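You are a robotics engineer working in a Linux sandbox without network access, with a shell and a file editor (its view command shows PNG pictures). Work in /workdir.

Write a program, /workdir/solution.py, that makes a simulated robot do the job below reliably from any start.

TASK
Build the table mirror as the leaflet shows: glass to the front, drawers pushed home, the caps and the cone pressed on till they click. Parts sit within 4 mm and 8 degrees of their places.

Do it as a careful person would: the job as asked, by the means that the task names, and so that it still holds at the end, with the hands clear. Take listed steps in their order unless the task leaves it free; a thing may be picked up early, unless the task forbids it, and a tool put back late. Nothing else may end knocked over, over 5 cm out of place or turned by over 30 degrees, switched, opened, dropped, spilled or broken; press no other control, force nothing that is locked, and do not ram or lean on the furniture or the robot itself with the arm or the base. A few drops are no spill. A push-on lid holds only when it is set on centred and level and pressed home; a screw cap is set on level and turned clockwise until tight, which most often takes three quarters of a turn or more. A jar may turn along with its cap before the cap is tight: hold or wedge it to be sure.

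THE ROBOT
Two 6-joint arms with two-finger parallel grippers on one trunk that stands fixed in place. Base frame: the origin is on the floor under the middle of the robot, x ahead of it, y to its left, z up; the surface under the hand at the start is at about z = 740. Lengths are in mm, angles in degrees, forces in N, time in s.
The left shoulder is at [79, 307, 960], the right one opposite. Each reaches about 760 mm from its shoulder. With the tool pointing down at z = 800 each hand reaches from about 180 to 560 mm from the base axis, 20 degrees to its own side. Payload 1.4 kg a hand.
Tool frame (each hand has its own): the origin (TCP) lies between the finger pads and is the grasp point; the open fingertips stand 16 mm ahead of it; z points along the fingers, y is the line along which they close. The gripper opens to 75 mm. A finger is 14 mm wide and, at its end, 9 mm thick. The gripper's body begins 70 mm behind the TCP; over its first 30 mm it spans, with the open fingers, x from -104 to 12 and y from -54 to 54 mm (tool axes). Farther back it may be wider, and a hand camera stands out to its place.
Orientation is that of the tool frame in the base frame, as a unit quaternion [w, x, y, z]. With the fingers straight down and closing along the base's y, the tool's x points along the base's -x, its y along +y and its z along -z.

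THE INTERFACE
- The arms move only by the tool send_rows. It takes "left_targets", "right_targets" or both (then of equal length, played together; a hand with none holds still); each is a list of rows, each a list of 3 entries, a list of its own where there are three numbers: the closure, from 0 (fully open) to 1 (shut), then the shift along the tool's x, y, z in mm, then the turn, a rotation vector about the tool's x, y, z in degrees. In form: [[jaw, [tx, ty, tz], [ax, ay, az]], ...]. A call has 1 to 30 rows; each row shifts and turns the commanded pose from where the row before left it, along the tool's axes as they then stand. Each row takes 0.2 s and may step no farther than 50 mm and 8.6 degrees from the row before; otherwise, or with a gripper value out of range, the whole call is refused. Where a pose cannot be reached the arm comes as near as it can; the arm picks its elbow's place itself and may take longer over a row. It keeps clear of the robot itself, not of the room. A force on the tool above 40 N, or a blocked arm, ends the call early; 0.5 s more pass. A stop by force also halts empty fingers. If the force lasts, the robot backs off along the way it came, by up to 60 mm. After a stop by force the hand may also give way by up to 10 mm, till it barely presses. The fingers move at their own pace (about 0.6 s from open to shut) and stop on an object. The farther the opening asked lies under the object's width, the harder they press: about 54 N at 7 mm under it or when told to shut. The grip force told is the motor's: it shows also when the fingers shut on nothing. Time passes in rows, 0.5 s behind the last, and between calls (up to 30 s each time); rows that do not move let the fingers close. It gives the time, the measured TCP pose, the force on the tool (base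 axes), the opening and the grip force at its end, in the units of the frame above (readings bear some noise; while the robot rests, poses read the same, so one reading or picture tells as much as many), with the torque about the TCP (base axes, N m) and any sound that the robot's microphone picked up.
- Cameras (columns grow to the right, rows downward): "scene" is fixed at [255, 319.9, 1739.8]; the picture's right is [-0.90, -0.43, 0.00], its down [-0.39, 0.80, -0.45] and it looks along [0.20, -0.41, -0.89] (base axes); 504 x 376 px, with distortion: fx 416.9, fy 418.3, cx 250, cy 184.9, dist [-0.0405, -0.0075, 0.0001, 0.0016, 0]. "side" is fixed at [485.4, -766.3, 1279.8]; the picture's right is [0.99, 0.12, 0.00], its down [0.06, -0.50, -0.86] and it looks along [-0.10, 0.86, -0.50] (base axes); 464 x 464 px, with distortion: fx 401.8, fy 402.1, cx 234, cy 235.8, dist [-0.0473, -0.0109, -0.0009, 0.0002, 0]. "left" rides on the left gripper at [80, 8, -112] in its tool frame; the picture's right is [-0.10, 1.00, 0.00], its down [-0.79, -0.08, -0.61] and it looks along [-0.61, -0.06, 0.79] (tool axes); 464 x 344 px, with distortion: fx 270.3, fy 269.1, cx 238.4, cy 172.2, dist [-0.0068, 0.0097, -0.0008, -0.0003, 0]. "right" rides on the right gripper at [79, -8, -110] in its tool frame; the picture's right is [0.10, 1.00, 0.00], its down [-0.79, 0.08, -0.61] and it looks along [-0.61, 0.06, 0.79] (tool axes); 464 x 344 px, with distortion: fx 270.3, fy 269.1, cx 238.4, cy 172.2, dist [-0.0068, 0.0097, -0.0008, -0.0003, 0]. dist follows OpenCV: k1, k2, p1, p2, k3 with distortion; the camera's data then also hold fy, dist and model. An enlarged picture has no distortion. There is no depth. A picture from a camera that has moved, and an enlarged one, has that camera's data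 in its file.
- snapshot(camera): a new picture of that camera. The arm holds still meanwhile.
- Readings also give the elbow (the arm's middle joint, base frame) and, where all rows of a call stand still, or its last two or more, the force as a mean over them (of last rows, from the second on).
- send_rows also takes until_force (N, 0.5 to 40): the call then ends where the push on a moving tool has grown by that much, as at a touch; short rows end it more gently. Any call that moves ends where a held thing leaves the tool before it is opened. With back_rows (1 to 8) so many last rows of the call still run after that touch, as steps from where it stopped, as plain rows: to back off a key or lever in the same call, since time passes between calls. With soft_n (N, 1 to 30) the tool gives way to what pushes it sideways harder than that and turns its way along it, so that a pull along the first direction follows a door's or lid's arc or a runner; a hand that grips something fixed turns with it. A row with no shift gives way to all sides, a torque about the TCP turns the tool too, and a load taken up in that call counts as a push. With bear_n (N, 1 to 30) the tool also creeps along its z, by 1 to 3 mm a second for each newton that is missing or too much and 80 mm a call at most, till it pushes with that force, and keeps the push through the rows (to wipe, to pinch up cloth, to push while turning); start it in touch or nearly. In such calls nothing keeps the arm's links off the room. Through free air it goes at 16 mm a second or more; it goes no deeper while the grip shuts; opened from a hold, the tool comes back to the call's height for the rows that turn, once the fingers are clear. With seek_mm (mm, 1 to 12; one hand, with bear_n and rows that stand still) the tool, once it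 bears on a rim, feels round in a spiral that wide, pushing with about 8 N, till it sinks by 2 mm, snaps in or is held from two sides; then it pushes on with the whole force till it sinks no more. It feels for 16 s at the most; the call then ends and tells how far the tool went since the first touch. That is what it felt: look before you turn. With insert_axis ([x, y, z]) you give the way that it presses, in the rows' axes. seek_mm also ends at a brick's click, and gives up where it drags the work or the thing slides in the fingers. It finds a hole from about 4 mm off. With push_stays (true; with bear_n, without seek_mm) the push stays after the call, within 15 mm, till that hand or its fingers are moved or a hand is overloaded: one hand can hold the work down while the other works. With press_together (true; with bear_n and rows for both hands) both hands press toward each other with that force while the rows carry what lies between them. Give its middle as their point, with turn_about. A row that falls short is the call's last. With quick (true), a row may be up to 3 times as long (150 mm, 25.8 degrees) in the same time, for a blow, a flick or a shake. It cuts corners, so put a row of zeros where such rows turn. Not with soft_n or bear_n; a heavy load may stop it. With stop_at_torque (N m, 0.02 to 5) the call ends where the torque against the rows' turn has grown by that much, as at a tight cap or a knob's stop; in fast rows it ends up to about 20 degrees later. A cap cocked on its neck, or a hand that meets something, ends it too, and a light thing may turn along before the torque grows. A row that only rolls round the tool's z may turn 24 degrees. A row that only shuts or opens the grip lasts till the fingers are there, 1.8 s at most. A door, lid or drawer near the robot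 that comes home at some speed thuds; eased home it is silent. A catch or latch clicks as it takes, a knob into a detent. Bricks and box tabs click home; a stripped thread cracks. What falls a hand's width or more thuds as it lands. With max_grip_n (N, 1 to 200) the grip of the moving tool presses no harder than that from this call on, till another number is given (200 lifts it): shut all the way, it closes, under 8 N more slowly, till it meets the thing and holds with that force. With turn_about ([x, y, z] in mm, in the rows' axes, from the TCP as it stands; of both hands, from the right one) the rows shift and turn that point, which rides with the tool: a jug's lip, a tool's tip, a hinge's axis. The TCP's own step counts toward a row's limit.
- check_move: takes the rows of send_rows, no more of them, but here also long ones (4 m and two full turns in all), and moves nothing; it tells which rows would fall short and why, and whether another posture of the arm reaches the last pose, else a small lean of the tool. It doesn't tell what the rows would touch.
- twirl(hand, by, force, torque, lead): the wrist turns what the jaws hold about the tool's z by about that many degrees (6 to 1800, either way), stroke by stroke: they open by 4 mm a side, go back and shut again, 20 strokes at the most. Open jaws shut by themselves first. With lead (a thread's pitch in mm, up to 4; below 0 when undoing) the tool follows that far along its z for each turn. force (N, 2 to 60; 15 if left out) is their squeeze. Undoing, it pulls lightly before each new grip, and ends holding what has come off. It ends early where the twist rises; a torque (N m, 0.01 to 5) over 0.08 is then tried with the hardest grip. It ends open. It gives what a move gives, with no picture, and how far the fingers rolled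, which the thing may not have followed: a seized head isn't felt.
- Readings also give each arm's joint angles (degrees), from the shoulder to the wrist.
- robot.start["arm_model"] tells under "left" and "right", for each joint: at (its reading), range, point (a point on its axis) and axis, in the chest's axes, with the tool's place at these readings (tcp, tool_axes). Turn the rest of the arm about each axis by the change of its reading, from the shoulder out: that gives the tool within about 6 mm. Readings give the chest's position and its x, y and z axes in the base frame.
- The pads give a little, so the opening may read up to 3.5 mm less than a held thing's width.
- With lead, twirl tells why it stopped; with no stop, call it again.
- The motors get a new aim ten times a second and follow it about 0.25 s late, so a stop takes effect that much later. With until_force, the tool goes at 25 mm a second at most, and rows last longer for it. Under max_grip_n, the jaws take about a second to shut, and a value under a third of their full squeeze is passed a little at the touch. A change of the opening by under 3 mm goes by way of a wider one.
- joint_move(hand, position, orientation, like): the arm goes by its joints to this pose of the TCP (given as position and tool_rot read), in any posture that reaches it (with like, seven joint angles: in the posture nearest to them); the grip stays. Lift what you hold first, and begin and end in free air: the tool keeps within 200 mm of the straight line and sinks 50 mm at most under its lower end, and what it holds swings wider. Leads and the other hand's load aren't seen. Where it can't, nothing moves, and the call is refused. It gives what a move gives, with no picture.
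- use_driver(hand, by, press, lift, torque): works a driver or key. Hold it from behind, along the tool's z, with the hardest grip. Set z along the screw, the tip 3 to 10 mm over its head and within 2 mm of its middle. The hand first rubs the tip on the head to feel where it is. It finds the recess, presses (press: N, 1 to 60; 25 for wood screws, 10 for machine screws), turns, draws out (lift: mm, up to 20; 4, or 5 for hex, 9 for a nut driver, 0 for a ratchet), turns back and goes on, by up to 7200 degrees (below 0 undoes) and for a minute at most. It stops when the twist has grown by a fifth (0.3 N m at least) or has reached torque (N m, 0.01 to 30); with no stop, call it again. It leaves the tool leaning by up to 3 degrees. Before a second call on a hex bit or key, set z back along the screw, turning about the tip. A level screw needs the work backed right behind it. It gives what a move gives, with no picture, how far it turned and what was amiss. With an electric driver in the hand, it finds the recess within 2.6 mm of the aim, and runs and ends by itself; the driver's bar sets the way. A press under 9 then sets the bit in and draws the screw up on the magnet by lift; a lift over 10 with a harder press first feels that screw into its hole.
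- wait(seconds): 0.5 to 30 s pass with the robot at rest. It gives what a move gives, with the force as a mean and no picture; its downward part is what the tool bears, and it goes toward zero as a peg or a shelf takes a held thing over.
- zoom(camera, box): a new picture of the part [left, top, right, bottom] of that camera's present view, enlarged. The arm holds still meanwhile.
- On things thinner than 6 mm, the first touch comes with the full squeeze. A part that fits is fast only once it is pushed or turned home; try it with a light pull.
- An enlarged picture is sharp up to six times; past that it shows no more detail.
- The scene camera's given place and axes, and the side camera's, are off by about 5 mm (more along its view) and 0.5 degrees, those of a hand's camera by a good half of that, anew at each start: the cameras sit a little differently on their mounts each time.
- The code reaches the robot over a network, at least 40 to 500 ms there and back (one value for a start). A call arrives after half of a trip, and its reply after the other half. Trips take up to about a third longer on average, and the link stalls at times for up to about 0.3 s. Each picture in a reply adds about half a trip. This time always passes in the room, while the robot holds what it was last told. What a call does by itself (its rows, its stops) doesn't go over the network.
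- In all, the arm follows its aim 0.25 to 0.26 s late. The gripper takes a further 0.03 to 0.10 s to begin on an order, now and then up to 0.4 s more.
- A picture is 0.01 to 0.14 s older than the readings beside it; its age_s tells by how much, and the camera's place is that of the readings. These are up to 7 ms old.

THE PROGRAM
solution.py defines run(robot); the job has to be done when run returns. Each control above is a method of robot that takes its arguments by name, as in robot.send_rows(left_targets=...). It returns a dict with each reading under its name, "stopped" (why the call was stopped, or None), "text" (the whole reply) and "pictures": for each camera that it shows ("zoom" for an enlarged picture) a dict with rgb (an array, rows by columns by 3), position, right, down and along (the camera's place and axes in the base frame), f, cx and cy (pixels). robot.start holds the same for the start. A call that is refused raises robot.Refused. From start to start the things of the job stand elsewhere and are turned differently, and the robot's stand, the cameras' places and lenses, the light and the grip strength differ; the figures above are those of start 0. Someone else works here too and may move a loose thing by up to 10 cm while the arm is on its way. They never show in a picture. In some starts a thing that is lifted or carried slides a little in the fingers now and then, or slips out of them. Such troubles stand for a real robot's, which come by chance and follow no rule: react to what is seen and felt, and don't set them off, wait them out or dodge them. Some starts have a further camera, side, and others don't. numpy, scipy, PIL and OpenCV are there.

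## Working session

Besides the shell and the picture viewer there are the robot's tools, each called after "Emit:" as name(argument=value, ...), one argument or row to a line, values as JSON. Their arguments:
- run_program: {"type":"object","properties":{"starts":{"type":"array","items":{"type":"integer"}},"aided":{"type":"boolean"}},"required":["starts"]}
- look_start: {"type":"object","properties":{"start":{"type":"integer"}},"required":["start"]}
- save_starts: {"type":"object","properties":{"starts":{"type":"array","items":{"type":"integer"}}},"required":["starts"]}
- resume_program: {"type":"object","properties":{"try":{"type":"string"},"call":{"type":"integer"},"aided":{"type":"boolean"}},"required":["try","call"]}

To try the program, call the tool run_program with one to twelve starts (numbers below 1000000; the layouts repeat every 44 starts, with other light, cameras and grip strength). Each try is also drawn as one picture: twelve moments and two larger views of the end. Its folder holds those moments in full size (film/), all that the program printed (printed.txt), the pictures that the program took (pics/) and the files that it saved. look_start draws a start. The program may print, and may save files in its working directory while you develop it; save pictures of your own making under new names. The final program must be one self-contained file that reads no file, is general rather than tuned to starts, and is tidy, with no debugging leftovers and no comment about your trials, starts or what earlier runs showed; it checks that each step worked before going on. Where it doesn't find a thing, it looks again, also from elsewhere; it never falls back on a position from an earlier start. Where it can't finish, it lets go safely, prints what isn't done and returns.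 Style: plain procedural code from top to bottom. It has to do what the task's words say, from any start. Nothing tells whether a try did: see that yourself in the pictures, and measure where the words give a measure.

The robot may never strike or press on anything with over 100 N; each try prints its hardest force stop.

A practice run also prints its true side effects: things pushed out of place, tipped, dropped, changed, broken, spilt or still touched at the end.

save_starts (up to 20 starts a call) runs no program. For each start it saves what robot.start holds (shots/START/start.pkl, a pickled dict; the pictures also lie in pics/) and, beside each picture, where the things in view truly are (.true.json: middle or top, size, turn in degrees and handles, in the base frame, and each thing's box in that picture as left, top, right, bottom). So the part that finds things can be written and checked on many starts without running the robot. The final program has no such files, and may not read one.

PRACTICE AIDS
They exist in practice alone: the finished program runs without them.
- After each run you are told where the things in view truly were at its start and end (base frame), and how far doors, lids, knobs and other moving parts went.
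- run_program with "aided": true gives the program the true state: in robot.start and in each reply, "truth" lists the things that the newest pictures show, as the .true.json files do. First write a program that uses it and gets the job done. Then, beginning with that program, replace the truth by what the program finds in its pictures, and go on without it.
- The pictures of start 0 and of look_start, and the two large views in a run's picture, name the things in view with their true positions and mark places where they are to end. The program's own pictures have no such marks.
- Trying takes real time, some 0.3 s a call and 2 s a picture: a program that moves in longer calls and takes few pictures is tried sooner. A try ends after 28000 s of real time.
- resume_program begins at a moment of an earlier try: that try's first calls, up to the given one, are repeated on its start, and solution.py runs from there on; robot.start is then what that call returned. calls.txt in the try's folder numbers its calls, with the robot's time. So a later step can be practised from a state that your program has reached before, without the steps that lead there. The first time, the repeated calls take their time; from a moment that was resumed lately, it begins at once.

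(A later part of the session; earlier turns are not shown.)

```bash
cd /workdir && cat src/cell.py src/move.py
```

```text
from find import *
from kin import *


# ---------------------------------------------------------------- the robot, and where its hands truly are

JOB = {}       # the robot, its last readings, its cameras
ARM = {}       # for each hand: its calibration, its camera's mount, the opening asked
HELD = {}      # the part in a hand: hand, name, pose in the tool's frame and its covariance
SEATED = []    # the parts that are on the chest
ROOM_MIDDLE = pose((400, 0, FELT_Z))
DRIFT = 0.2    # degrees by which a joint's error wanders with the posture


class Trouble(Exception):
    """A step did not go as planned."""


def command(control, **arguments):
    try:
        reply = getattr(JOB['robot'], control)(**arguments)
    except JOB['robot'].Refused as refusal:
        raise Trouble(f'the robot refused: {refusal}')
    if 'left_position' in reply:
        JOB['now'] = reply
    return reply


def read_pose(hand):
    w, x, y, z = JOB['now'][hand + '_tool_rot']
    T = shifted(np.eye(4), JOB['now'][hand + '_position'])
    T[:3, :3] = Rotation.from_quat([x, y, z, w]).as_matrix()
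    return T


def read_joints(hand):
    return inverse(hand, read_pose(hand))


def read_gap(hand):
    return JOB['now'][hand + '_finger_gap']


def errors_of(x):
    """Joint, tool and base errors in a calibration vector."""
    return x[:6] + x[6:12], pose(x[12:15], x[15:18]), ROOM_MIDDLE @ pose(x[18:21], x[21:]) @ inv(ROOM_MIDDLE)


def pose_at(hand, q, x=None):
    """The tool's true pose at these joint readings."""
    joints, tool, base = errors_of(ARM[hand]['x'] if x is None else x)
    return base @ forward(hand, q + joints) @ tool


def joints_for(hand, T):
    """The joint readings that truly give this tool pose, or these."""
    joints, tool, base = errors_of(ARM[hand]['x'])
    return inverse(hand, inv(base) @ T @ inv(tool)) - joints


def tool_pose(hand):
    return pose_at(hand, read_joints(hand))


def begin(robot):
    for store in (JOB, ARM, HELD, SEATED, PLACE, DOUBT):
        store.clear()
    JOB.update(robot=robot, now=robot.start, lens={}, fix={})
    command('wait', seconds=0.5)
    for hand in SIDE:
        told = take_view(hand)['told']
        ARM[hand] = {'x': np.zeros(24), 'q': read_joints(hand), 'mount': inv(read_pose(hand)) @ told, 'gap': 75.0,
                     'P': spread(*[2.5] * 6, *[DRIFT] * 6, 2, 2, 3, 0.4, 0.4, 0.4, 9, 9, 5, 0.4, 0.4, 0.6)}


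def hand_doubt(hand, pivot):
    """How the tool moves, about the pivot, with each number of the calibration; this ages with the posture."""
    arm, q = ARM[hand], read_joints(hand)
    fade = np.ones(24)
    fade[6:12] = np.exp(-0.02 - np.abs(q - arm['q']).max() / 25)
    arm['x'], arm['q'] = arm['x'] * fade, q
    arm['P'] = arm['P'] * np.outer(fade, fade) + np.diag(DRIFT ** 2 * (1 - fade ** 2))
    back = inv(pose_at(hand, q))
    return np.array([as_vector(pose_at(hand, q, arm['x'] + 0.1 * d) @ back, pivot) / 0.1 for d in np.eye(24)]).T


def learn(hand, H, error, cov):
    """Take in a measured error of the tool's pose, with the covariance that is left of it."""
    arm = ARM[hand]
    before = H @ arm['P'] @ H.T
    gain = arm['P'] @ H.T @ np.linalg.inv(before)
    arm['x'] = arm['x'] + gain @ error
    arm['P'] = arm['P'] - gain @ (before - cov) @ gain.T


# ---------------------------------------------------------------- looking

def camera_pose(camera, told):
    return tool_pose(camera) @ ARM[camera]['mount'] if camera in ARM else JOB['fix'].get(camera, np.eye(4)) @ told


def take_view(camera, box=None):
    if box is None:
        view = make_view(command('snapshot', camera=camera)['pictures'][camera])
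    else:
        view = make_view(command('zoom', camera=camera, box=[int(round(b)) for b in box])['pictures']['zoom'])
    view['cam'] = camera_pose(camera, view['told'])
    view['cast'] = JOB['lens'].get(camera, (0, 0))
    return view


def zoom_on(camera, wide, pts, most=3.5):
    """An enlarged view that holds the points."""
    uv = np.clip(project(wide, pts)[0], 0, wide['size'])
    size = wide['size'] * np.clip((np.ptp(uv, axis=0) / wide['size']).max() * 1.2, 1 / most, 1)
    corner = np.clip((uv.min(axis=0) + uv.max(axis=0) - size) / 2, 0, wide['size'] - size)
    return take_view(camera, np.r_[corner, corner + size])


def load_of(hand, T):
    """What the hand at pose T carries, as a list of (shape, pose)."""
    return [(shape_of(HELD['name']), T @ HELD['T'])] if HELD.get('hand') == hand else []


def bodies(apart):
    """Lists of the names that move as one, beginning with those asked for apart."""
    names = list(apart) + [name for name in PLACE if name not in apart and name not in SEATED]
    return [[name] + [n for n in SEATED if name == 'chest' and n not in apart] for name in names]


def leeway(name, across, turn):
    """A covariance for a thing that may have been pushed about on what it stands on."""
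    upright = kind_of(name) in ROUND and PLACE[name][2, 2] > 0.9
    return spread(across, across, 0.15 * across, 0.15 * turn, 0.15 * turn, 0.01 if upright else turn)


def settle_on(group, move, cov):
    for name in group:
        PLACE[name] = move @ PLACE[name]
    DOUBT[group[0]] = cov + leeway(group[0], 0.6, 0.4)


def match_room(views, groups, slacks, others, pivot, cov, start):
    things = [[thing(name) for name in group] for group in groups]
    fit = adjust(views, things, slacks, others, pivot, cov, start)
    fit['matched'] = fit['share'] @ fit['amount']
    fit['of'] = {name: (s, a) for name, s, a in zip(sum(groups, []), fit['share'], fit['amount'])}
    return fit


def look(hand, names=(), near=None, slack=None):
    """Find the hand's camera among the known things, the named ones from it, and what the hand holds.

    near gives points worth an enlarged view, slack a covariance to add to the first named thing's.
    Gives the names that were found, or None if the view fits nothing.
    """
    T = tool_pose(hand)
    pivot = apply(T, (-20, 0, -100))
    H = hand_doubt(hand, pivot)
    cov = H @ ARM[hand]['P'] @ H.T
    T, wide = tool_pose(hand), take_view(hand)
    hand_parts = gripper_at(T, read_gap(hand))
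    wide['mask'] = covered(wide, hand_parts + load_of(hand, T), 3)
    others = [part + (2.0,) for part in hand_parts + load_of(hand, T)] + [TRUNK + (2.0,)]
    groups = bodies(names)
    slacks = [DOUBT[group[0]] for group in groups]
    if slack is not None:
        slacks[0] = slacks[0] + slack
    starts = [M for _, M in search(wide, [thing(name) for name in PLACE], others, pivot, 1.5 * cov, 4000, keep=2)]
    fits = [match_room([wide], groups, slacks, others, pivot, cov, [M] + [np.eye(4)] * len(groups)) for M in starts]
    fit = max(fits, key=lambda f: f['matched'], default=None)
    if fit is None or fit['matched'] < max(25, 0.35 * fit['amount'].sum()):
        return None
    shared, moves, found = fit['moves'][0], fit['moves'], []
    set_cast(wide, apply(shared, felt_points()))
    JOB['lens'][hand] = wide['cast']
    for i, name in enumerate(names):
        body = [thing(n) for n in groups[i]]
        around = [(shape, shared @ pose_, grow) for shape, pose_, grow in screens(groups[i])]
        seen = locate([wide], moved(shared, body), others + around, slacks[i] + leeway(name, 4, 3))
        if seen['score'] > FOUND and seen['amount'] > 8:
            found.append(name)
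            moves[i + 1] = inv(shared) @ seen['move'] @ shared
            step = as_vector(moves[i + 1], middle_of(*body[0]))
            slacks[i] = slacks[i] + np.outer(step, step)
    views = [wide]
    if found and near is None:
        near = apply(moves[1] @ PLACE[names[0]], shape_of(names[0])['corners'])
    if near is not None and len(near):
        views.append(zoom_on(hand, wide, apply(shared, near)))
    fit = match_room(views, groups, slacks, others, pivot, cov, moves)
    if HELD.get('hand') == hand:
        find_held(views, T, [part + (1.0,) for part in hand_parts]
                  + [(shape, fit['moves'][0] @ pose_, grow) for shape, pose_, grow in screens()])
    learn(hand, H, as_vector(inv(fit['moves'][0]), pivot), fit['covs'][0])
    for i, name in enumerate(names):
        if name in found:
            settle_on(groups[i], fit['moves'][i + 1], fit['covs'][i + 1])
    return found


def find_held(views, T, others):
    """Measure how the held part lies in the fingers; it may have slid there."""
    part = load_of(HELD['hand'], T)
    middle = middle_of(*part[0])
    usual, slid = (cov_about(c, T, middle) for c in (HELD['cov'], HELD['cov'] + spread(5, 0.1, 5, 0.1, 9, 0.1)))
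    fit, wider = (locate(views, part, others, cov, tries, False) for cov, tries in ((usual, 600), (slid, 3000)))
    if wider['score'] > fit['score'] + 0.06:
        fit = wider
    HELD['seen'] = fit['score'] > FOUND
    if HELD['seen']:
        HELD['T'] = inv(T) @ fit['move'] @ T @ HELD['T']


def tune_mount(hand, cov):
    """Correct the camera's mount by where it sees the fingers; gives the covariance that is left."""
    wide, T = take_view(hand), tool_pose(hand)
    parts = gripper_at(T, read_gap(hand))
    tips = apply(T, box((-20, 8), (-read_gap(hand) / 2 - 8, read_gap(hand) / 2 + 8), (-25, 15)))
    if cov is None:
        cov = cov_about(spread(3.5, 3.5, 3.5, 0.25, 0.25, 0.25), wide['cam'], middle_of(*parts[0]))
    fit = locate([zoom_on(hand, wide, tips), wide], parts[:2], [parts[2] + (2.0,)], cov, 2500, False)
    if fit['share'] < 0.6:
        return cov
    ARM[hand]['mount'] = inv(T) @ inv(fit['move']) @ wide['cam']
    return 2 * fit['cov']


def overview(camera):
    """A fixed camera's sharp view of the board and the table round it."""
    wide = take_view(camera)
    if 'board' not in PLACE:
        PLACE['board'] = find_board(wide)
        if PLACE['board'] is None:
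            del PLACE['board']
            return None
    ground = apply(PLACE['board'], box(np.linspace(-370, 370, 20), np.linspace(-200, 280, 13), (0,)))
    above = apply(PLACE['board'], box((-300, 300), (-150, 150), (130,)))
    uv = project(wide, ground)[0]
    uv = uv[in_picture(wide, uv)]
    size = wide['size'] * min(1, 1.15 * wide['K'][0, 0] / project(wide, PLACE['board'][:3, 3])[1])
    counts = np.ceil((np.ptp(uv, axis=0) - 4) / (size - 4)).astype(int)
    tiles = [wide]
    for x, y, _ in box(*(np.linspace(a, b, n) for a, b, n in zip(uv.min(axis=0), uv.max(axis=0) - size, counts)), (0,)):
        corner = np.clip((x, y), 0, wide['size'] - size)
        if ((uv > corner + 6) & (uv < corner + size - 6)).all(axis=1).any():
            tiles.append(take_view(camera, np.r_[corner, corner + size]))
    view = joined(tiles, np.vstack([ground, above]), 1.2)
    set_cast(view, felt_points())
    JOB['lens'][camera] = view.get('cast', (0, 0))
    if camera not in JOB['fix']:
        DOUBT.setdefault('board', spread(10, 10, 0.05, 0.02, 0.02, 2))
        groups, eye, cov = bodies(['board']), view['cam'][:3, 3], spread(6, 6, 9, 0.5, 0.5, 0.5)
        starts = search(view, [thing(name) for name in PLACE], [], eye, cov, keep=1)
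        fit = match_room([view], groups, [DOUBT[group[0]] for group in groups], [], eye, cov,
                         [starts[0][1]] + [np.eye(4)] * len(groups))
        JOB['fix'][camera] = inv(fit['moves'][0])
        view['cam'] = JOB['fix'][camera] @ view['cam']
        PLACE['board'], DOUBT['board'] = fit['moves'][1] @ PLACE['board'], spread(0.7, 0.7, 0.1, 0.03, 0.03, 0.1)
    return view


def take_stock(view, names):
    """See that the named things are where they were, and search the view for the others."""
    for name in [name for name in names if name in PLACE and name not in SEATED]:
        group = bodies([name])[0]
        fit = locate([view], [thing(n) for n in group], screens(group), DOUBT[name] + leeway(name, 3, 2))
        if fit['score'] > FOUND:
            settle_on(group, fit['move'], fit['cov'])
        elif name not in ('chest', 'stand'):
            del PLACE[name]
        elif name == 'chest':
            riders = {n: inv(PLACE[name]) @ PLACE.pop(n) for n in group[1:]}
            score, T, cov = seek(view, name)
            if score > FOUND:
                settle_on([name], T @ inv(PLACE[name]), cov)
            PLACE.update({n: PLACE[name] @ seat for n, seat in riders.items()})
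    for name in [name for name in names if name not in PLACE]:
        score, T, cov = seek(view, name)
        if score > FOUND:
            PLACE[name] = T
            settle_on([name], np.eye(4), cov)
from cell import *


# ---------------------------------------------------------------- keeping clear

def block(xs, ys, zs):
    return make_shape([(box(xs, ys, zs), '')], step=200, skin_step=500)


# the table, the board, and the space beside the board in which other things may stand (in the board's frame)
GROUND = [block((-900, 900), (-200, 900), (-90, -8)), block((-300, 300), (-150, 150), (-20, 0))]
LEFT_OF = [block((-400, 0), (-140, 330), (-8, 85)), block((-400, -50), (-140, 330), (-8, 142))]
RIGHT_OF = block((0, 400), (-200, 330), (-8, 45))
BEHIND = make_shape([(np.vstack([box((-260, 280), (0, 300), (-8,)), box((-260, 280), (70, 300), (260,))]), '')],
                    step=200, skin_step=500)


def note_elbow_room():
    """The table is bare as far out as a part lies on it, and a little farther."""
    pts = np.vstack([apply(inv(PLACE['board']) @ PLACE[name], shape_of(name)['corners']) for name in PLACE if name != 'board'])
    left, back = JOB.get('elbow room', (-325, 195))
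    JOB['elbow room'] = min(left, pts[:, 0].min() - 34), max(back, pts[:, 1].max() + 25)


def hand_at(hand, T, gap):
    return gripper_at(T, gap) + [(SHAPES['bracket'], T), (SHAPES['camera'], T @ ARM[hand]['mount'])]


def room_round(pieces, but=(), far=25.0):
    """Least distance, up to far, of the (shape, pose) pieces from the things and from what is beside the board."""
    probes = np.vstack([apply(T, shape['probes']) for shape, T in pieces])
    left, back = JOB['elbow room']
    walls = [(LEFT_OF[0], (left, 0, 0)), (LEFT_OF[1], (left, 0, 0)), (RIGHT_OF, (335, 0, 0)), (BEHIND, (0, back, 0))]
    return min([distance_to(shape, PLACE['board'] @ pose(at), probes, far) + 4 for shape, at in walls]
               + [distance_between(piece, thing(name), far) for piece in pieces for name in PLACE
                  if name != 'board' and name not in but])


def over_ground(pieces):
    probes = np.vstack([apply(T, shape['probes']) for shape, T in pieces])
    return min(distance_to(shape, PLACE['board'], probes) for shape in GROUND)


def arm_room(hand, T, but=()):
    """Least distance of the wrist and the forearm from the things."""
    frames = links(hand, inverse(hand, T))
    elbow, wrist, last = (frames[i][:3, 3] for i in (2, 3, 4))
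    pts = np.array([last, wrist, 0.7 * wrist + 0.3 * elbow])
    return min(distance_to(*thing(name), pts, 80) for name in PLACE if name not in but) - 42


def trunk_room(hand, T):
    """Least distance of the hand from the robot's trunk, as the hand truly lies and as the robot reads it."""
    return min(distance_to(*TRUNK, apply(at, shape['probes'])) - spare - (13 if k < 3 else 0)
               for tool, spare in ((T, 3), (forward(hand, joints_for(hand, T)), 0))
               for k, (shape, at) in enumerate(hand_at(hand, tool, 75) + load_of(hand, tool)))


def clearance(hand, T):
    pieces = hand_at(hand, T, ARM[hand]['gap']) + load_of(hand, T)
    return min(room_round(pieces), over_ground(pieces), arm_room(hand, T), trunk_room(hand, T))


# ---------------------------------------------------------------- moving

def jaw_of(hand):
    return 1 - ARM[hand]['gap'] / 75 if HELD.get('hand') != hand else 1.0


def rows_through(hand, joints):
    rows, last = [], read_pose(hand)
    for q in joints:
        T = forward(hand, q)
        rows.append([float(jaw_of(hand)), (inv(last) @ T)[:3, 3].tolist(), rotvec(inv(last) @ T).tolist()])
        last = T
    return rows


def play(hand, rows, **options):
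    """Send the rows; tells whether they were stopped at a touch that was asked for."""
    for first in range(0, len(rows), 30):
        reply = command('send_rows', **{hand + '_targets': rows[first:first + 30]}, **options)
        stopped = reply['stopped']
        if "would meet the robot's body" in reply['text']:
            raise Trouble(f'the {hand} hand came too near the trunk')
        if HELD.get('hand') == hand and read_gap(hand) < HELD['width'] - 5.5:
            raise Trouble(f"the {HELD['name']} has left the fingers")
        if stopped and 'until_force' not in options:
            raise Trouble(f'the {hand} arm was stopped: {stopped}')
        if stopped:
            return True
    return False


def line(A, B, step):
    distance, angle = gap_between(A, B)
    n = int(max(distance / step, angle / min(5, step / 4))) + 1
    return np.array([blend(A, B, (i + 1) / n) for i in range(n)])


def slide(hand, T, step=12.0, **options):
    """Go straight to the true pose T."""
    return play(hand, rows_through(hand, joints_for(hand, line(tool_pose(hand), T, step))), **options)


def move_to(hand, T, step=12.0, within=0.6, tries=4):
    """Go straight to T and take up what the soft joints leave over."""
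    for _ in range(tries):
        distance, angle = gap_between(tool_pose(hand), T)
        if distance < within and angle < within / 1.5:
            break
        slide(hand, T, step)


def set_gap(hand, gap):
    ARM[hand]['gap'] = float(np.clip(gap, 0, 75))
    play(hand, [[jaw_of(hand), [0, 0, 0], [0, 0, 0]]])


def raised(hand, T, height):
    """T lifted, and drawn toward the shoulder as far as the reach asks."""
    inward = unit((BASE_X - T[0, 3], SIDE[hand] * BASE_Y - T[1, 3], 0))
    poses = np.array([shifted(T, height * UP + d * inward) for d in range(0, 200, 10)])
    return poses[np.minimum(margin_of(joints_for(hand, poses)), 4).argmax()]


def leg(hand, qa, qb, step=24.0):
    """Joint angles from one posture to another: along a straight line where the joints allow it."""
    joints = np.vstack([qa, joints_for(hand, line(pose_at(hand, qa), pose_at(hand, qb), step))])
    if np.abs(np.diff(joints, axis=0)).max() < 12 and margin_of(joints).min() > min(margin_of(joints[[0, -1]]).min(), 4) - 1:
        return joints[1:]
    turn = np.abs(qb - qa)
    return np.linspace(qa, qb, int(max(turn[:3].sum() * 8 / step, turn.sum() / 7)) + 2)[1:]


def route(hand, goal):
    """The lowest way to the goal that keeps clear, as joint angles, with its least clearance."""
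    start = tool_pose(hand)
    enough = min(16, clearance(hand, start) - 2, clearance(hand, goal) - 2)
    top, best = max(start[2, 3], goal[2, 3]), (-99.0, None)
    for height in (None, 0, 25, 50, 85, 125, 170):
        stops = [] if height is None else [raised(hand, T, top + height - T[2, 3]) for T in (start, goal)]
        postures = [read_joints(hand)] + [joints_for(hand, T) for T in stops + [goal]]
        joints = np.vstack([leg(hand, a, b) for a, b in zip(postures, postures[1:])])
        room = 99.0
        for q in joints:
            room = min(room, clearance(hand, pose_at(hand, q)))
            if room < best[0]:
                break
        best = max(best, (room, joints), key=lambda b: b[0])
        if best[0] >= enough:
            break
    return best[1], best[0] - min(enough, 5)


def travel(hand, goal):
    joints, room = route(hand, goal)
    if room < 0:
        raise Trouble(f'the {hand} hand has no free way')
    ARM[hand]['way out'] = None
    play(hand, rows_through(hand, joints))


def park(hand):
    if np.abs(read_joints(hand) - PARKED).max() < 4:
        return
    if 'board' in PLACE:
        travel(hand, pose_at(hand, PARKED))
    else:
        play(hand, rows_through(hand, np.linspace(read_joints(hand), PARKED, 24)[1:]))


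def viewpoint(hand, spot, distance, headings, pitches=(0, 12, 24)):
    """A free pose from which the hand's camera sees the spot a little above the fingers, or None."""
    sight = apply(ARM[hand]['mount'], distance * unit((0, -0.2, 1)))
    poses = [tool_down((0, 0, 0), heading, pitch) for heading in headings for pitch in pitches]
    poses = [shifted(T, spot - apply(T, sight)) for T in poses]
    return next((T for T in poses if margin_of(joints_for(hand, T)) > 6 and clearance(hand, T) > 20), None)
```

```bash
cd /workdir && cat src/plan.py
```

```text
from move import *


# ---------------------------------------------------------------- choosing hand, grip and place

DRAWER_OUT = 36.0     # how far a drawer still stands out when the fingers let go of it


def grip(at, heading, pitch, width, cost, seats=True, back=48):
    """A way to hold a part, with the pads' middle at a point of it; the hand stands back so far to look."""
    return {'G': tool_down(at, heading, pitch) @ pose((0, 0, -3)), 'pitch': pitch, 'width': width, 'cost': cost,
            'seats': seats, 'back': pose((0, 0, -back))}


def grips_of(kind):
    if kind == 'chest':
        return [grip(at + (68,), heading, pitch, 22.4, abs(pitch - 10) / 30 + (heading % 180 == 0) * 0.6)
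                for at in SOCKETS for heading in (0, 90, 180, 270) for pitch in (-12, 0, 12, 24, 36)]
    if kind == 'drawer':
        return ([grip((0, 4 + pitch / 4, 17), 90, pitch, 58, abs(pitch - 30) / 20, back=76 - pitch / 3) for pitch in range(-6, 45, 6)]
                + [grip((0, y, 17), heading, pitch, 58, abs(pitch - 15) / 30 + abs(y - 45) / 60, False)
                   for y in (18, 45, 72) for heading in (90, -90) for pitch in (-12, 0, 15, 30, 40)]
                + [grip(at, heading + turn, pitch, 3, 3, False) for turn in (0, 180) for pitch in (0, 15, 30, 40)
                   for at, heading in (((0, 88.5, 24), 0), ((-27.5, 45, 24), 90), ((27.5, 45, 24), 90))])
    if kind == 'post':
        return [grip((0, 0, 66), heading, pitch, 13.8, abs(pitch - 24) / 20 + heading / 900)
                for heading in (0, 90) for pitch in (0, 12, 24, 36, 48)]
    if kind == 'mirror':
        return [grip(rot((0, side * angle, 0)) @ (0, 0, 46), 90 + 90 * side, pitch, 9.8, abs(angle) / 40 + (pitch < 0) * 0.5)
                for side in (-1, 1) for pitch, angle in ((-30, 0), (-30, -25), (-15, 0), (0, 0), (15, 0), (30, 0), (30, 25),
                                                         (45, 20), (45, 40), (56, 40))]
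    height, width = {'dish': (19.5, 44.2), 'cone': (16, 23.8), 'cap': (15.5, 26.6)}[kind]
    return [grip((0, 0, height), 0, pitch, width, abs(pitch - 12) / 25) for pitch in (-12, -5, 3, 12, 22, 30, 37, 44)]


GRIPS = {kind_of(name): grips_of(kind_of(name)) for name in PARTS}


def twins(name):
    """The turns of a part that leave it the same."""
    step = 15 if kind_of(name) in ROUND else 180 if kind_of(name) == 'post' else 360
    return np.array([pose(turn=(0, 0, yaw)) for yaw in range(0, 360, step)])


def pick_turns(name):
    """The turns in which a part may be taken, with their costs: the mirror may be rocked in its stand."""
    if name == 'mirror':
        leans = np.array([0, 5, 9, 12, 15])
        return np.array([pose(turn=(lean, 0, 0)) for lean in leans]), (leans / 6) ** 2
    return twins(name), np.zeros(len(twins(name)))


def lift_of(name, T):
    """The shift that frees a part at pose T."""
    return T[..., :3, 2] * 22 if name == 'mirror' else UP * (27 if kind_of(name) == 'post' else 20)


def opening(name, way):
    return min(75, way['width'] + (38 if name == 'mirror' else 20))


def along(T, shift):
    out = np.array(T)
    out[..., :3, 3] += shift
    return out


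def reach_cost(hand, poses):
    """Cost of coming near the joints' limits, or near the trunk with the camera or the gripper."""
    margin = np.min([margin_of(joints_for(hand, T)) for T in poses], axis=0)
    corners = np.array([ARM[hand]['mount'][:, 3], (12, -54, -67, 1), (12, 54, -67, 1), (12, 0, 0, 1)]).T
    room = np.min([np.maximum(T[..., 0, :] @ corners - (192, 176, 176, 176), T[..., 2, :] @ corners - 873).min(axis=-1)
                   for T in poses], axis=0)
    return np.where((margin > 0) & (room > 0), (np.maximum(16 - margin, 0) ** 2 + np.maximum(14 - room, 0) ** 2) / 40, np.inf)


def stops_of(part, way, shift):
    """Tool poses at a part's pose (or poses): holding it, with it shifted clear, and standing back from it."""
    T = part @ way['G']
    return T, along(T, shift), T @ way['back']


def room_cost(room):
    return np.inf if room < 2.5 else max(14 - room, 0) ** 2 / 25


def pick_room(hand, name, way, part):
    stops = stops_of(part, way, lift_of(name, part))
    return min(min(room_round(hand_at(hand, T, opening(name, way)), [name]), arm_room(hand, T), trunk_room(hand, T),
                   over_ground(hand_at(hand, T, 0)[2:]) - 6) for T in stops)


def place_room(hand, name, way, part, shift, onto):
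    stops, shape = stops_of(part, way, shift), shape_of(name)
    hands = [hand_at(hand, T, min(75, way['width'] + 10)) for T in stops]
    room = min(min(room_round(pieces[2:], [name]), arm_room(hand, T, [name]), trunk_room(hand, T), over_ground(pieces[2:]) - 6,
                   room_round(pieces[:2], [name] + onto), room_round(pieces[:2], [name]) + 7 * bool(onto))
               for T, pieces in zip(stops, hands))
    return min(room, room_round([(shape, part), (shape, along(part, shift))], [name] + onto + SEATED * bool(onto)))


def reach_table(name, parts, shift, ways):
    """Cost of reaching each pose of a part with each hand and grip."""
    return np.array([[reach_cost(hand, stops_of(parts, way, shift)) for way in ways] for hand in SIDE])


def plan_carry(name, goals, costs, shift, onto=(), then=None):
    """The best hand, grip, turn to take the part in and goal to bring it to (along -shift), or None.

    then gives a further cost for a goal; it is asked only about the promising ones.
    """
    ways = [way for way in GRIPS[kind_of(name)] if way['seats'] or not onto]
    turns, turn_costs = pick_turns(name)
    starts = PLACE[name] @ turns
    taking = reach_table(name, starts, lift_of(name, starts), ways) + turn_costs + [[way['cost']] for way in ways]
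    leaving = reach_table(name, goals, shift, ways) + costs
    checked = set()
    while len(checked) < 400:
        total = taking.min(axis=2) + leaving.min(axis=2)
        h, w = np.unravel_index(total.argmin(), total.shape)
        hand, i, j = list(SIDE)[h], taking[h, w].argmin(), leaving[h, w].argmin()
        if np.isinf(total[h, w]):
            break
        if ('take', h, w, i) not in checked:
            checked.add(('take', h, w, i))
            taking[h, w, i] += room_cost(pick_room(hand, name, ways[w], starts[i]))
        elif ('leave', h, w, j) not in checked:
            checked.add(('leave', h, w, j))
            leaving[h, w, j] += room_cost(place_room(hand, name, ways[w], goals[j], shift, list(onto)))
        elif then and ('then', j) not in checked:
            alike = np.flatnonzero(np.abs((goals - goals[j])[:, :3] / (0.1, 0.1, 0.1, 35)).max(axis=(1, 2)) < 1)
            further = then(goals[j]) - costs[j]
            leaving[:, :, alike] += np.where(alike == j, further, min(further, 5))
            checked.add(('then', j))
        else:
            return {'hand': hand, 'way': ways[w], 'turn': turns[i], 'goal': goals[j], 'cost': total[h, w]}
    return None


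def free_room(name, poses, but=(), outline_pts=None):
    """How far a part at each pose would lie from the other things; below 0 where it is off the board."""
    cell, corner, board = 3.0, np.array([-420.0, -330.0]), inv(PLACE['board'])
    free = np.ones((220, 280), np.uint8)
    for other in PLACE:
        if other not in ('board', name, *but):
            pts = (apply(board @ PLACE[other], shape_of(other)['corners'])[:, :2] - corner) / cell
            cv2.fillConvexPoly(free, cv2.convexHull(pts.round().astype(np.int32)), 0)
    distance = cv2.distanceTransform(free, cv2.DIST_L2, 5) * cell
    own = shape_of(name)['probes'] if outline_pts is None else outline_pts
    own = own[np.unique(np.round(own[:, :2] / 12), axis=0, return_index=True)[1]]
    pts = ((board @ poses)[:, :2] @ np.c_[own, np.ones(len(own))].T).transpose(0, 2, 1)
    i, j = np.clip((pts - corner) / cell, 0, (279, 219)).round().astype(int).transpose(2, 0, 1)
    off_board = (np.abs(pts) > (294, 144)).any(axis=(1, 2))
    return np.where(off_board & (outline_pts is None), -1, distance[j, i].min(axis=1))


def board_poses(step, yaws):
    spots = box(np.arange(-270, 271, step), np.arange(-120, 121, step), (0,))
    return PLACE['board'] @ np.array([pose(p, (0, 0, yaw)) for p in spots for yaw in yaws])


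LANE = box(np.linspace(-110, 110, 20), np.linspace(-175, 55, 20), (0,))     # what the work needs round the chest


def entry_of(name, seat):
    """Where the hand lets go of a part that goes to this seat, and the shift that has it clear of the seat."""
    if name in DRAWERS:
        return seat @ pose((0, -DRAWER_OUT, 2)), np.array([0, DRAWER_OUT - DRAWER_LENGTH - 8, 0])
    return seat, UP * {'cone': 13, 'dish': 10, 'post': 28, 'mirror': 38, 'cap': 15}[kind_of(name)]


def work_costs(chests):
    """Cost of reaching all the open seats for each pose of the chest."""
    total = 0
    for name in [name for name in PARTS[1:] if name not in SEATED and name in PLACE]:
        ways = [way for way in GRIPS[kind_of(name)] if way['seats']]
        turns, turn_costs = pick_turns(name)
        starts = PLACE[name] @ turns
        taking = (reach_table(name, starts, lift_of(name, starts), ways) + turn_costs).min(axis=2)
        if kind_of(name) not in STAND_SEATS:
            taking = np.minimum(taking, 5)
        entry, shift = entry_of(name, seats_of(name)[-name.endswith('2')])
        goals = chests[:, None] @ entry @ twins(name)[::1 + (kind_of(name) in ROUND)]
        leaving = reach_table(name, goals, chests[:, None, :3, :3] @ shift, ways).min(axis=3)
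        total = total + np.minimum((leaving + (taking + [way['cost'] for way in ways])[:, :, None]).min(axis=(0, 1)), 60)
    return total


def chest_costs(poses):
    """How ill each pose of the chest suits the work: all seats should be in easy reach, with room in front."""
    room = free_room('chest', poses, ['dish'] + SEATED)
    by_drawers = free_room('chest', poses, [name for name in PLACE if name not in DRAWERS] + SEATED)
    lane = free_room('chest', poses, ['dish', *DRAWERS] + SEATED, LANE)
    costs = np.where(room < 5, np.inf, np.maximum(22 - room, 0) ** 2 / 40 + np.maximum(45 - by_drawers, 0) ** 2 / 100
                     + (lane < 3) * 5 + (free_room('chest', poses, ['dish'] + SEATED, LANE) < 3) * 1.5 + (1 + poses[:, 1, 0]) * 3)
    chosen = np.argsort(costs)[:min(500, np.isfinite(costs).sum())]
    work = np.full(len(poses), np.inf)
    work[chosen] = work_costs(poses[chosen])
    return costs + work


def spare_poses(name, avoid=None):
    """Free poses on the board for putting a part by, with their costs."""
    round_ = kind_of(name) in ROUND
    poses = board_poses(30, (0,) if round_ else range(0, 360, 30))
    room = free_room(name, poses)
    middles = poses @ np.r_[shape_of(name)['middle'], 1]
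    costs = np.maximum(30 - room, 0) ** 2 / 100 + np.linalg.norm(middles[:, :3] - middle_of(*thing(name)), axis=1) / 150
    keep = room > 8
    if avoid is not None:
        keep &= np.linalg.norm(middles[:, None, :2] - avoid[None, :, :2], axis=2).min(axis=1) > shape_of(name)['radius'] + 10
    return poses[keep], costs[keep]


def plan_detour(name, goals, costs, shift, onto=(), avoid=None):
    """A plan to put the part by where it can be taken again for one of the goals."""
    poses, spare_costs = spare_poses(name, avoid)
    poses, spare_costs = (poses[:, None] @ twins(name)).reshape(-1, 4, 4), np.repeat(spare_costs, len(twins(name)))
    ways = [way for way in GRIPS[kind_of(name)] if way['seats'] or not onto]
    onward = (reach_table(name, goals, shift, ways) + costs).min(axis=2) + [way['cost'] for way in ways]
    onward = (reach_table(name, poses, lift_of(name, poses), ways) + onward[:, :, None]).min(axis=(0, 1))
    if kind_of(name) in ROUND:
        onward = np.repeat(onward.reshape(-1, len(twins(name))).min(axis=1), len(twins(name)))

    def then(spot):
        here, PLACE[name] = PLACE[name], spot
        plan = plan_carry(name, goals, costs, shift, onto)
        PLACE[name] = here
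        return plan['cost'] + spare_costs[np.abs(poses - spot).sum(axis=(1, 2)).argmin()] if plan else np.inf

    return plan_carry(name, poses, spare_costs + onward, 20 * UP, then=then) if len(poses) else None
```

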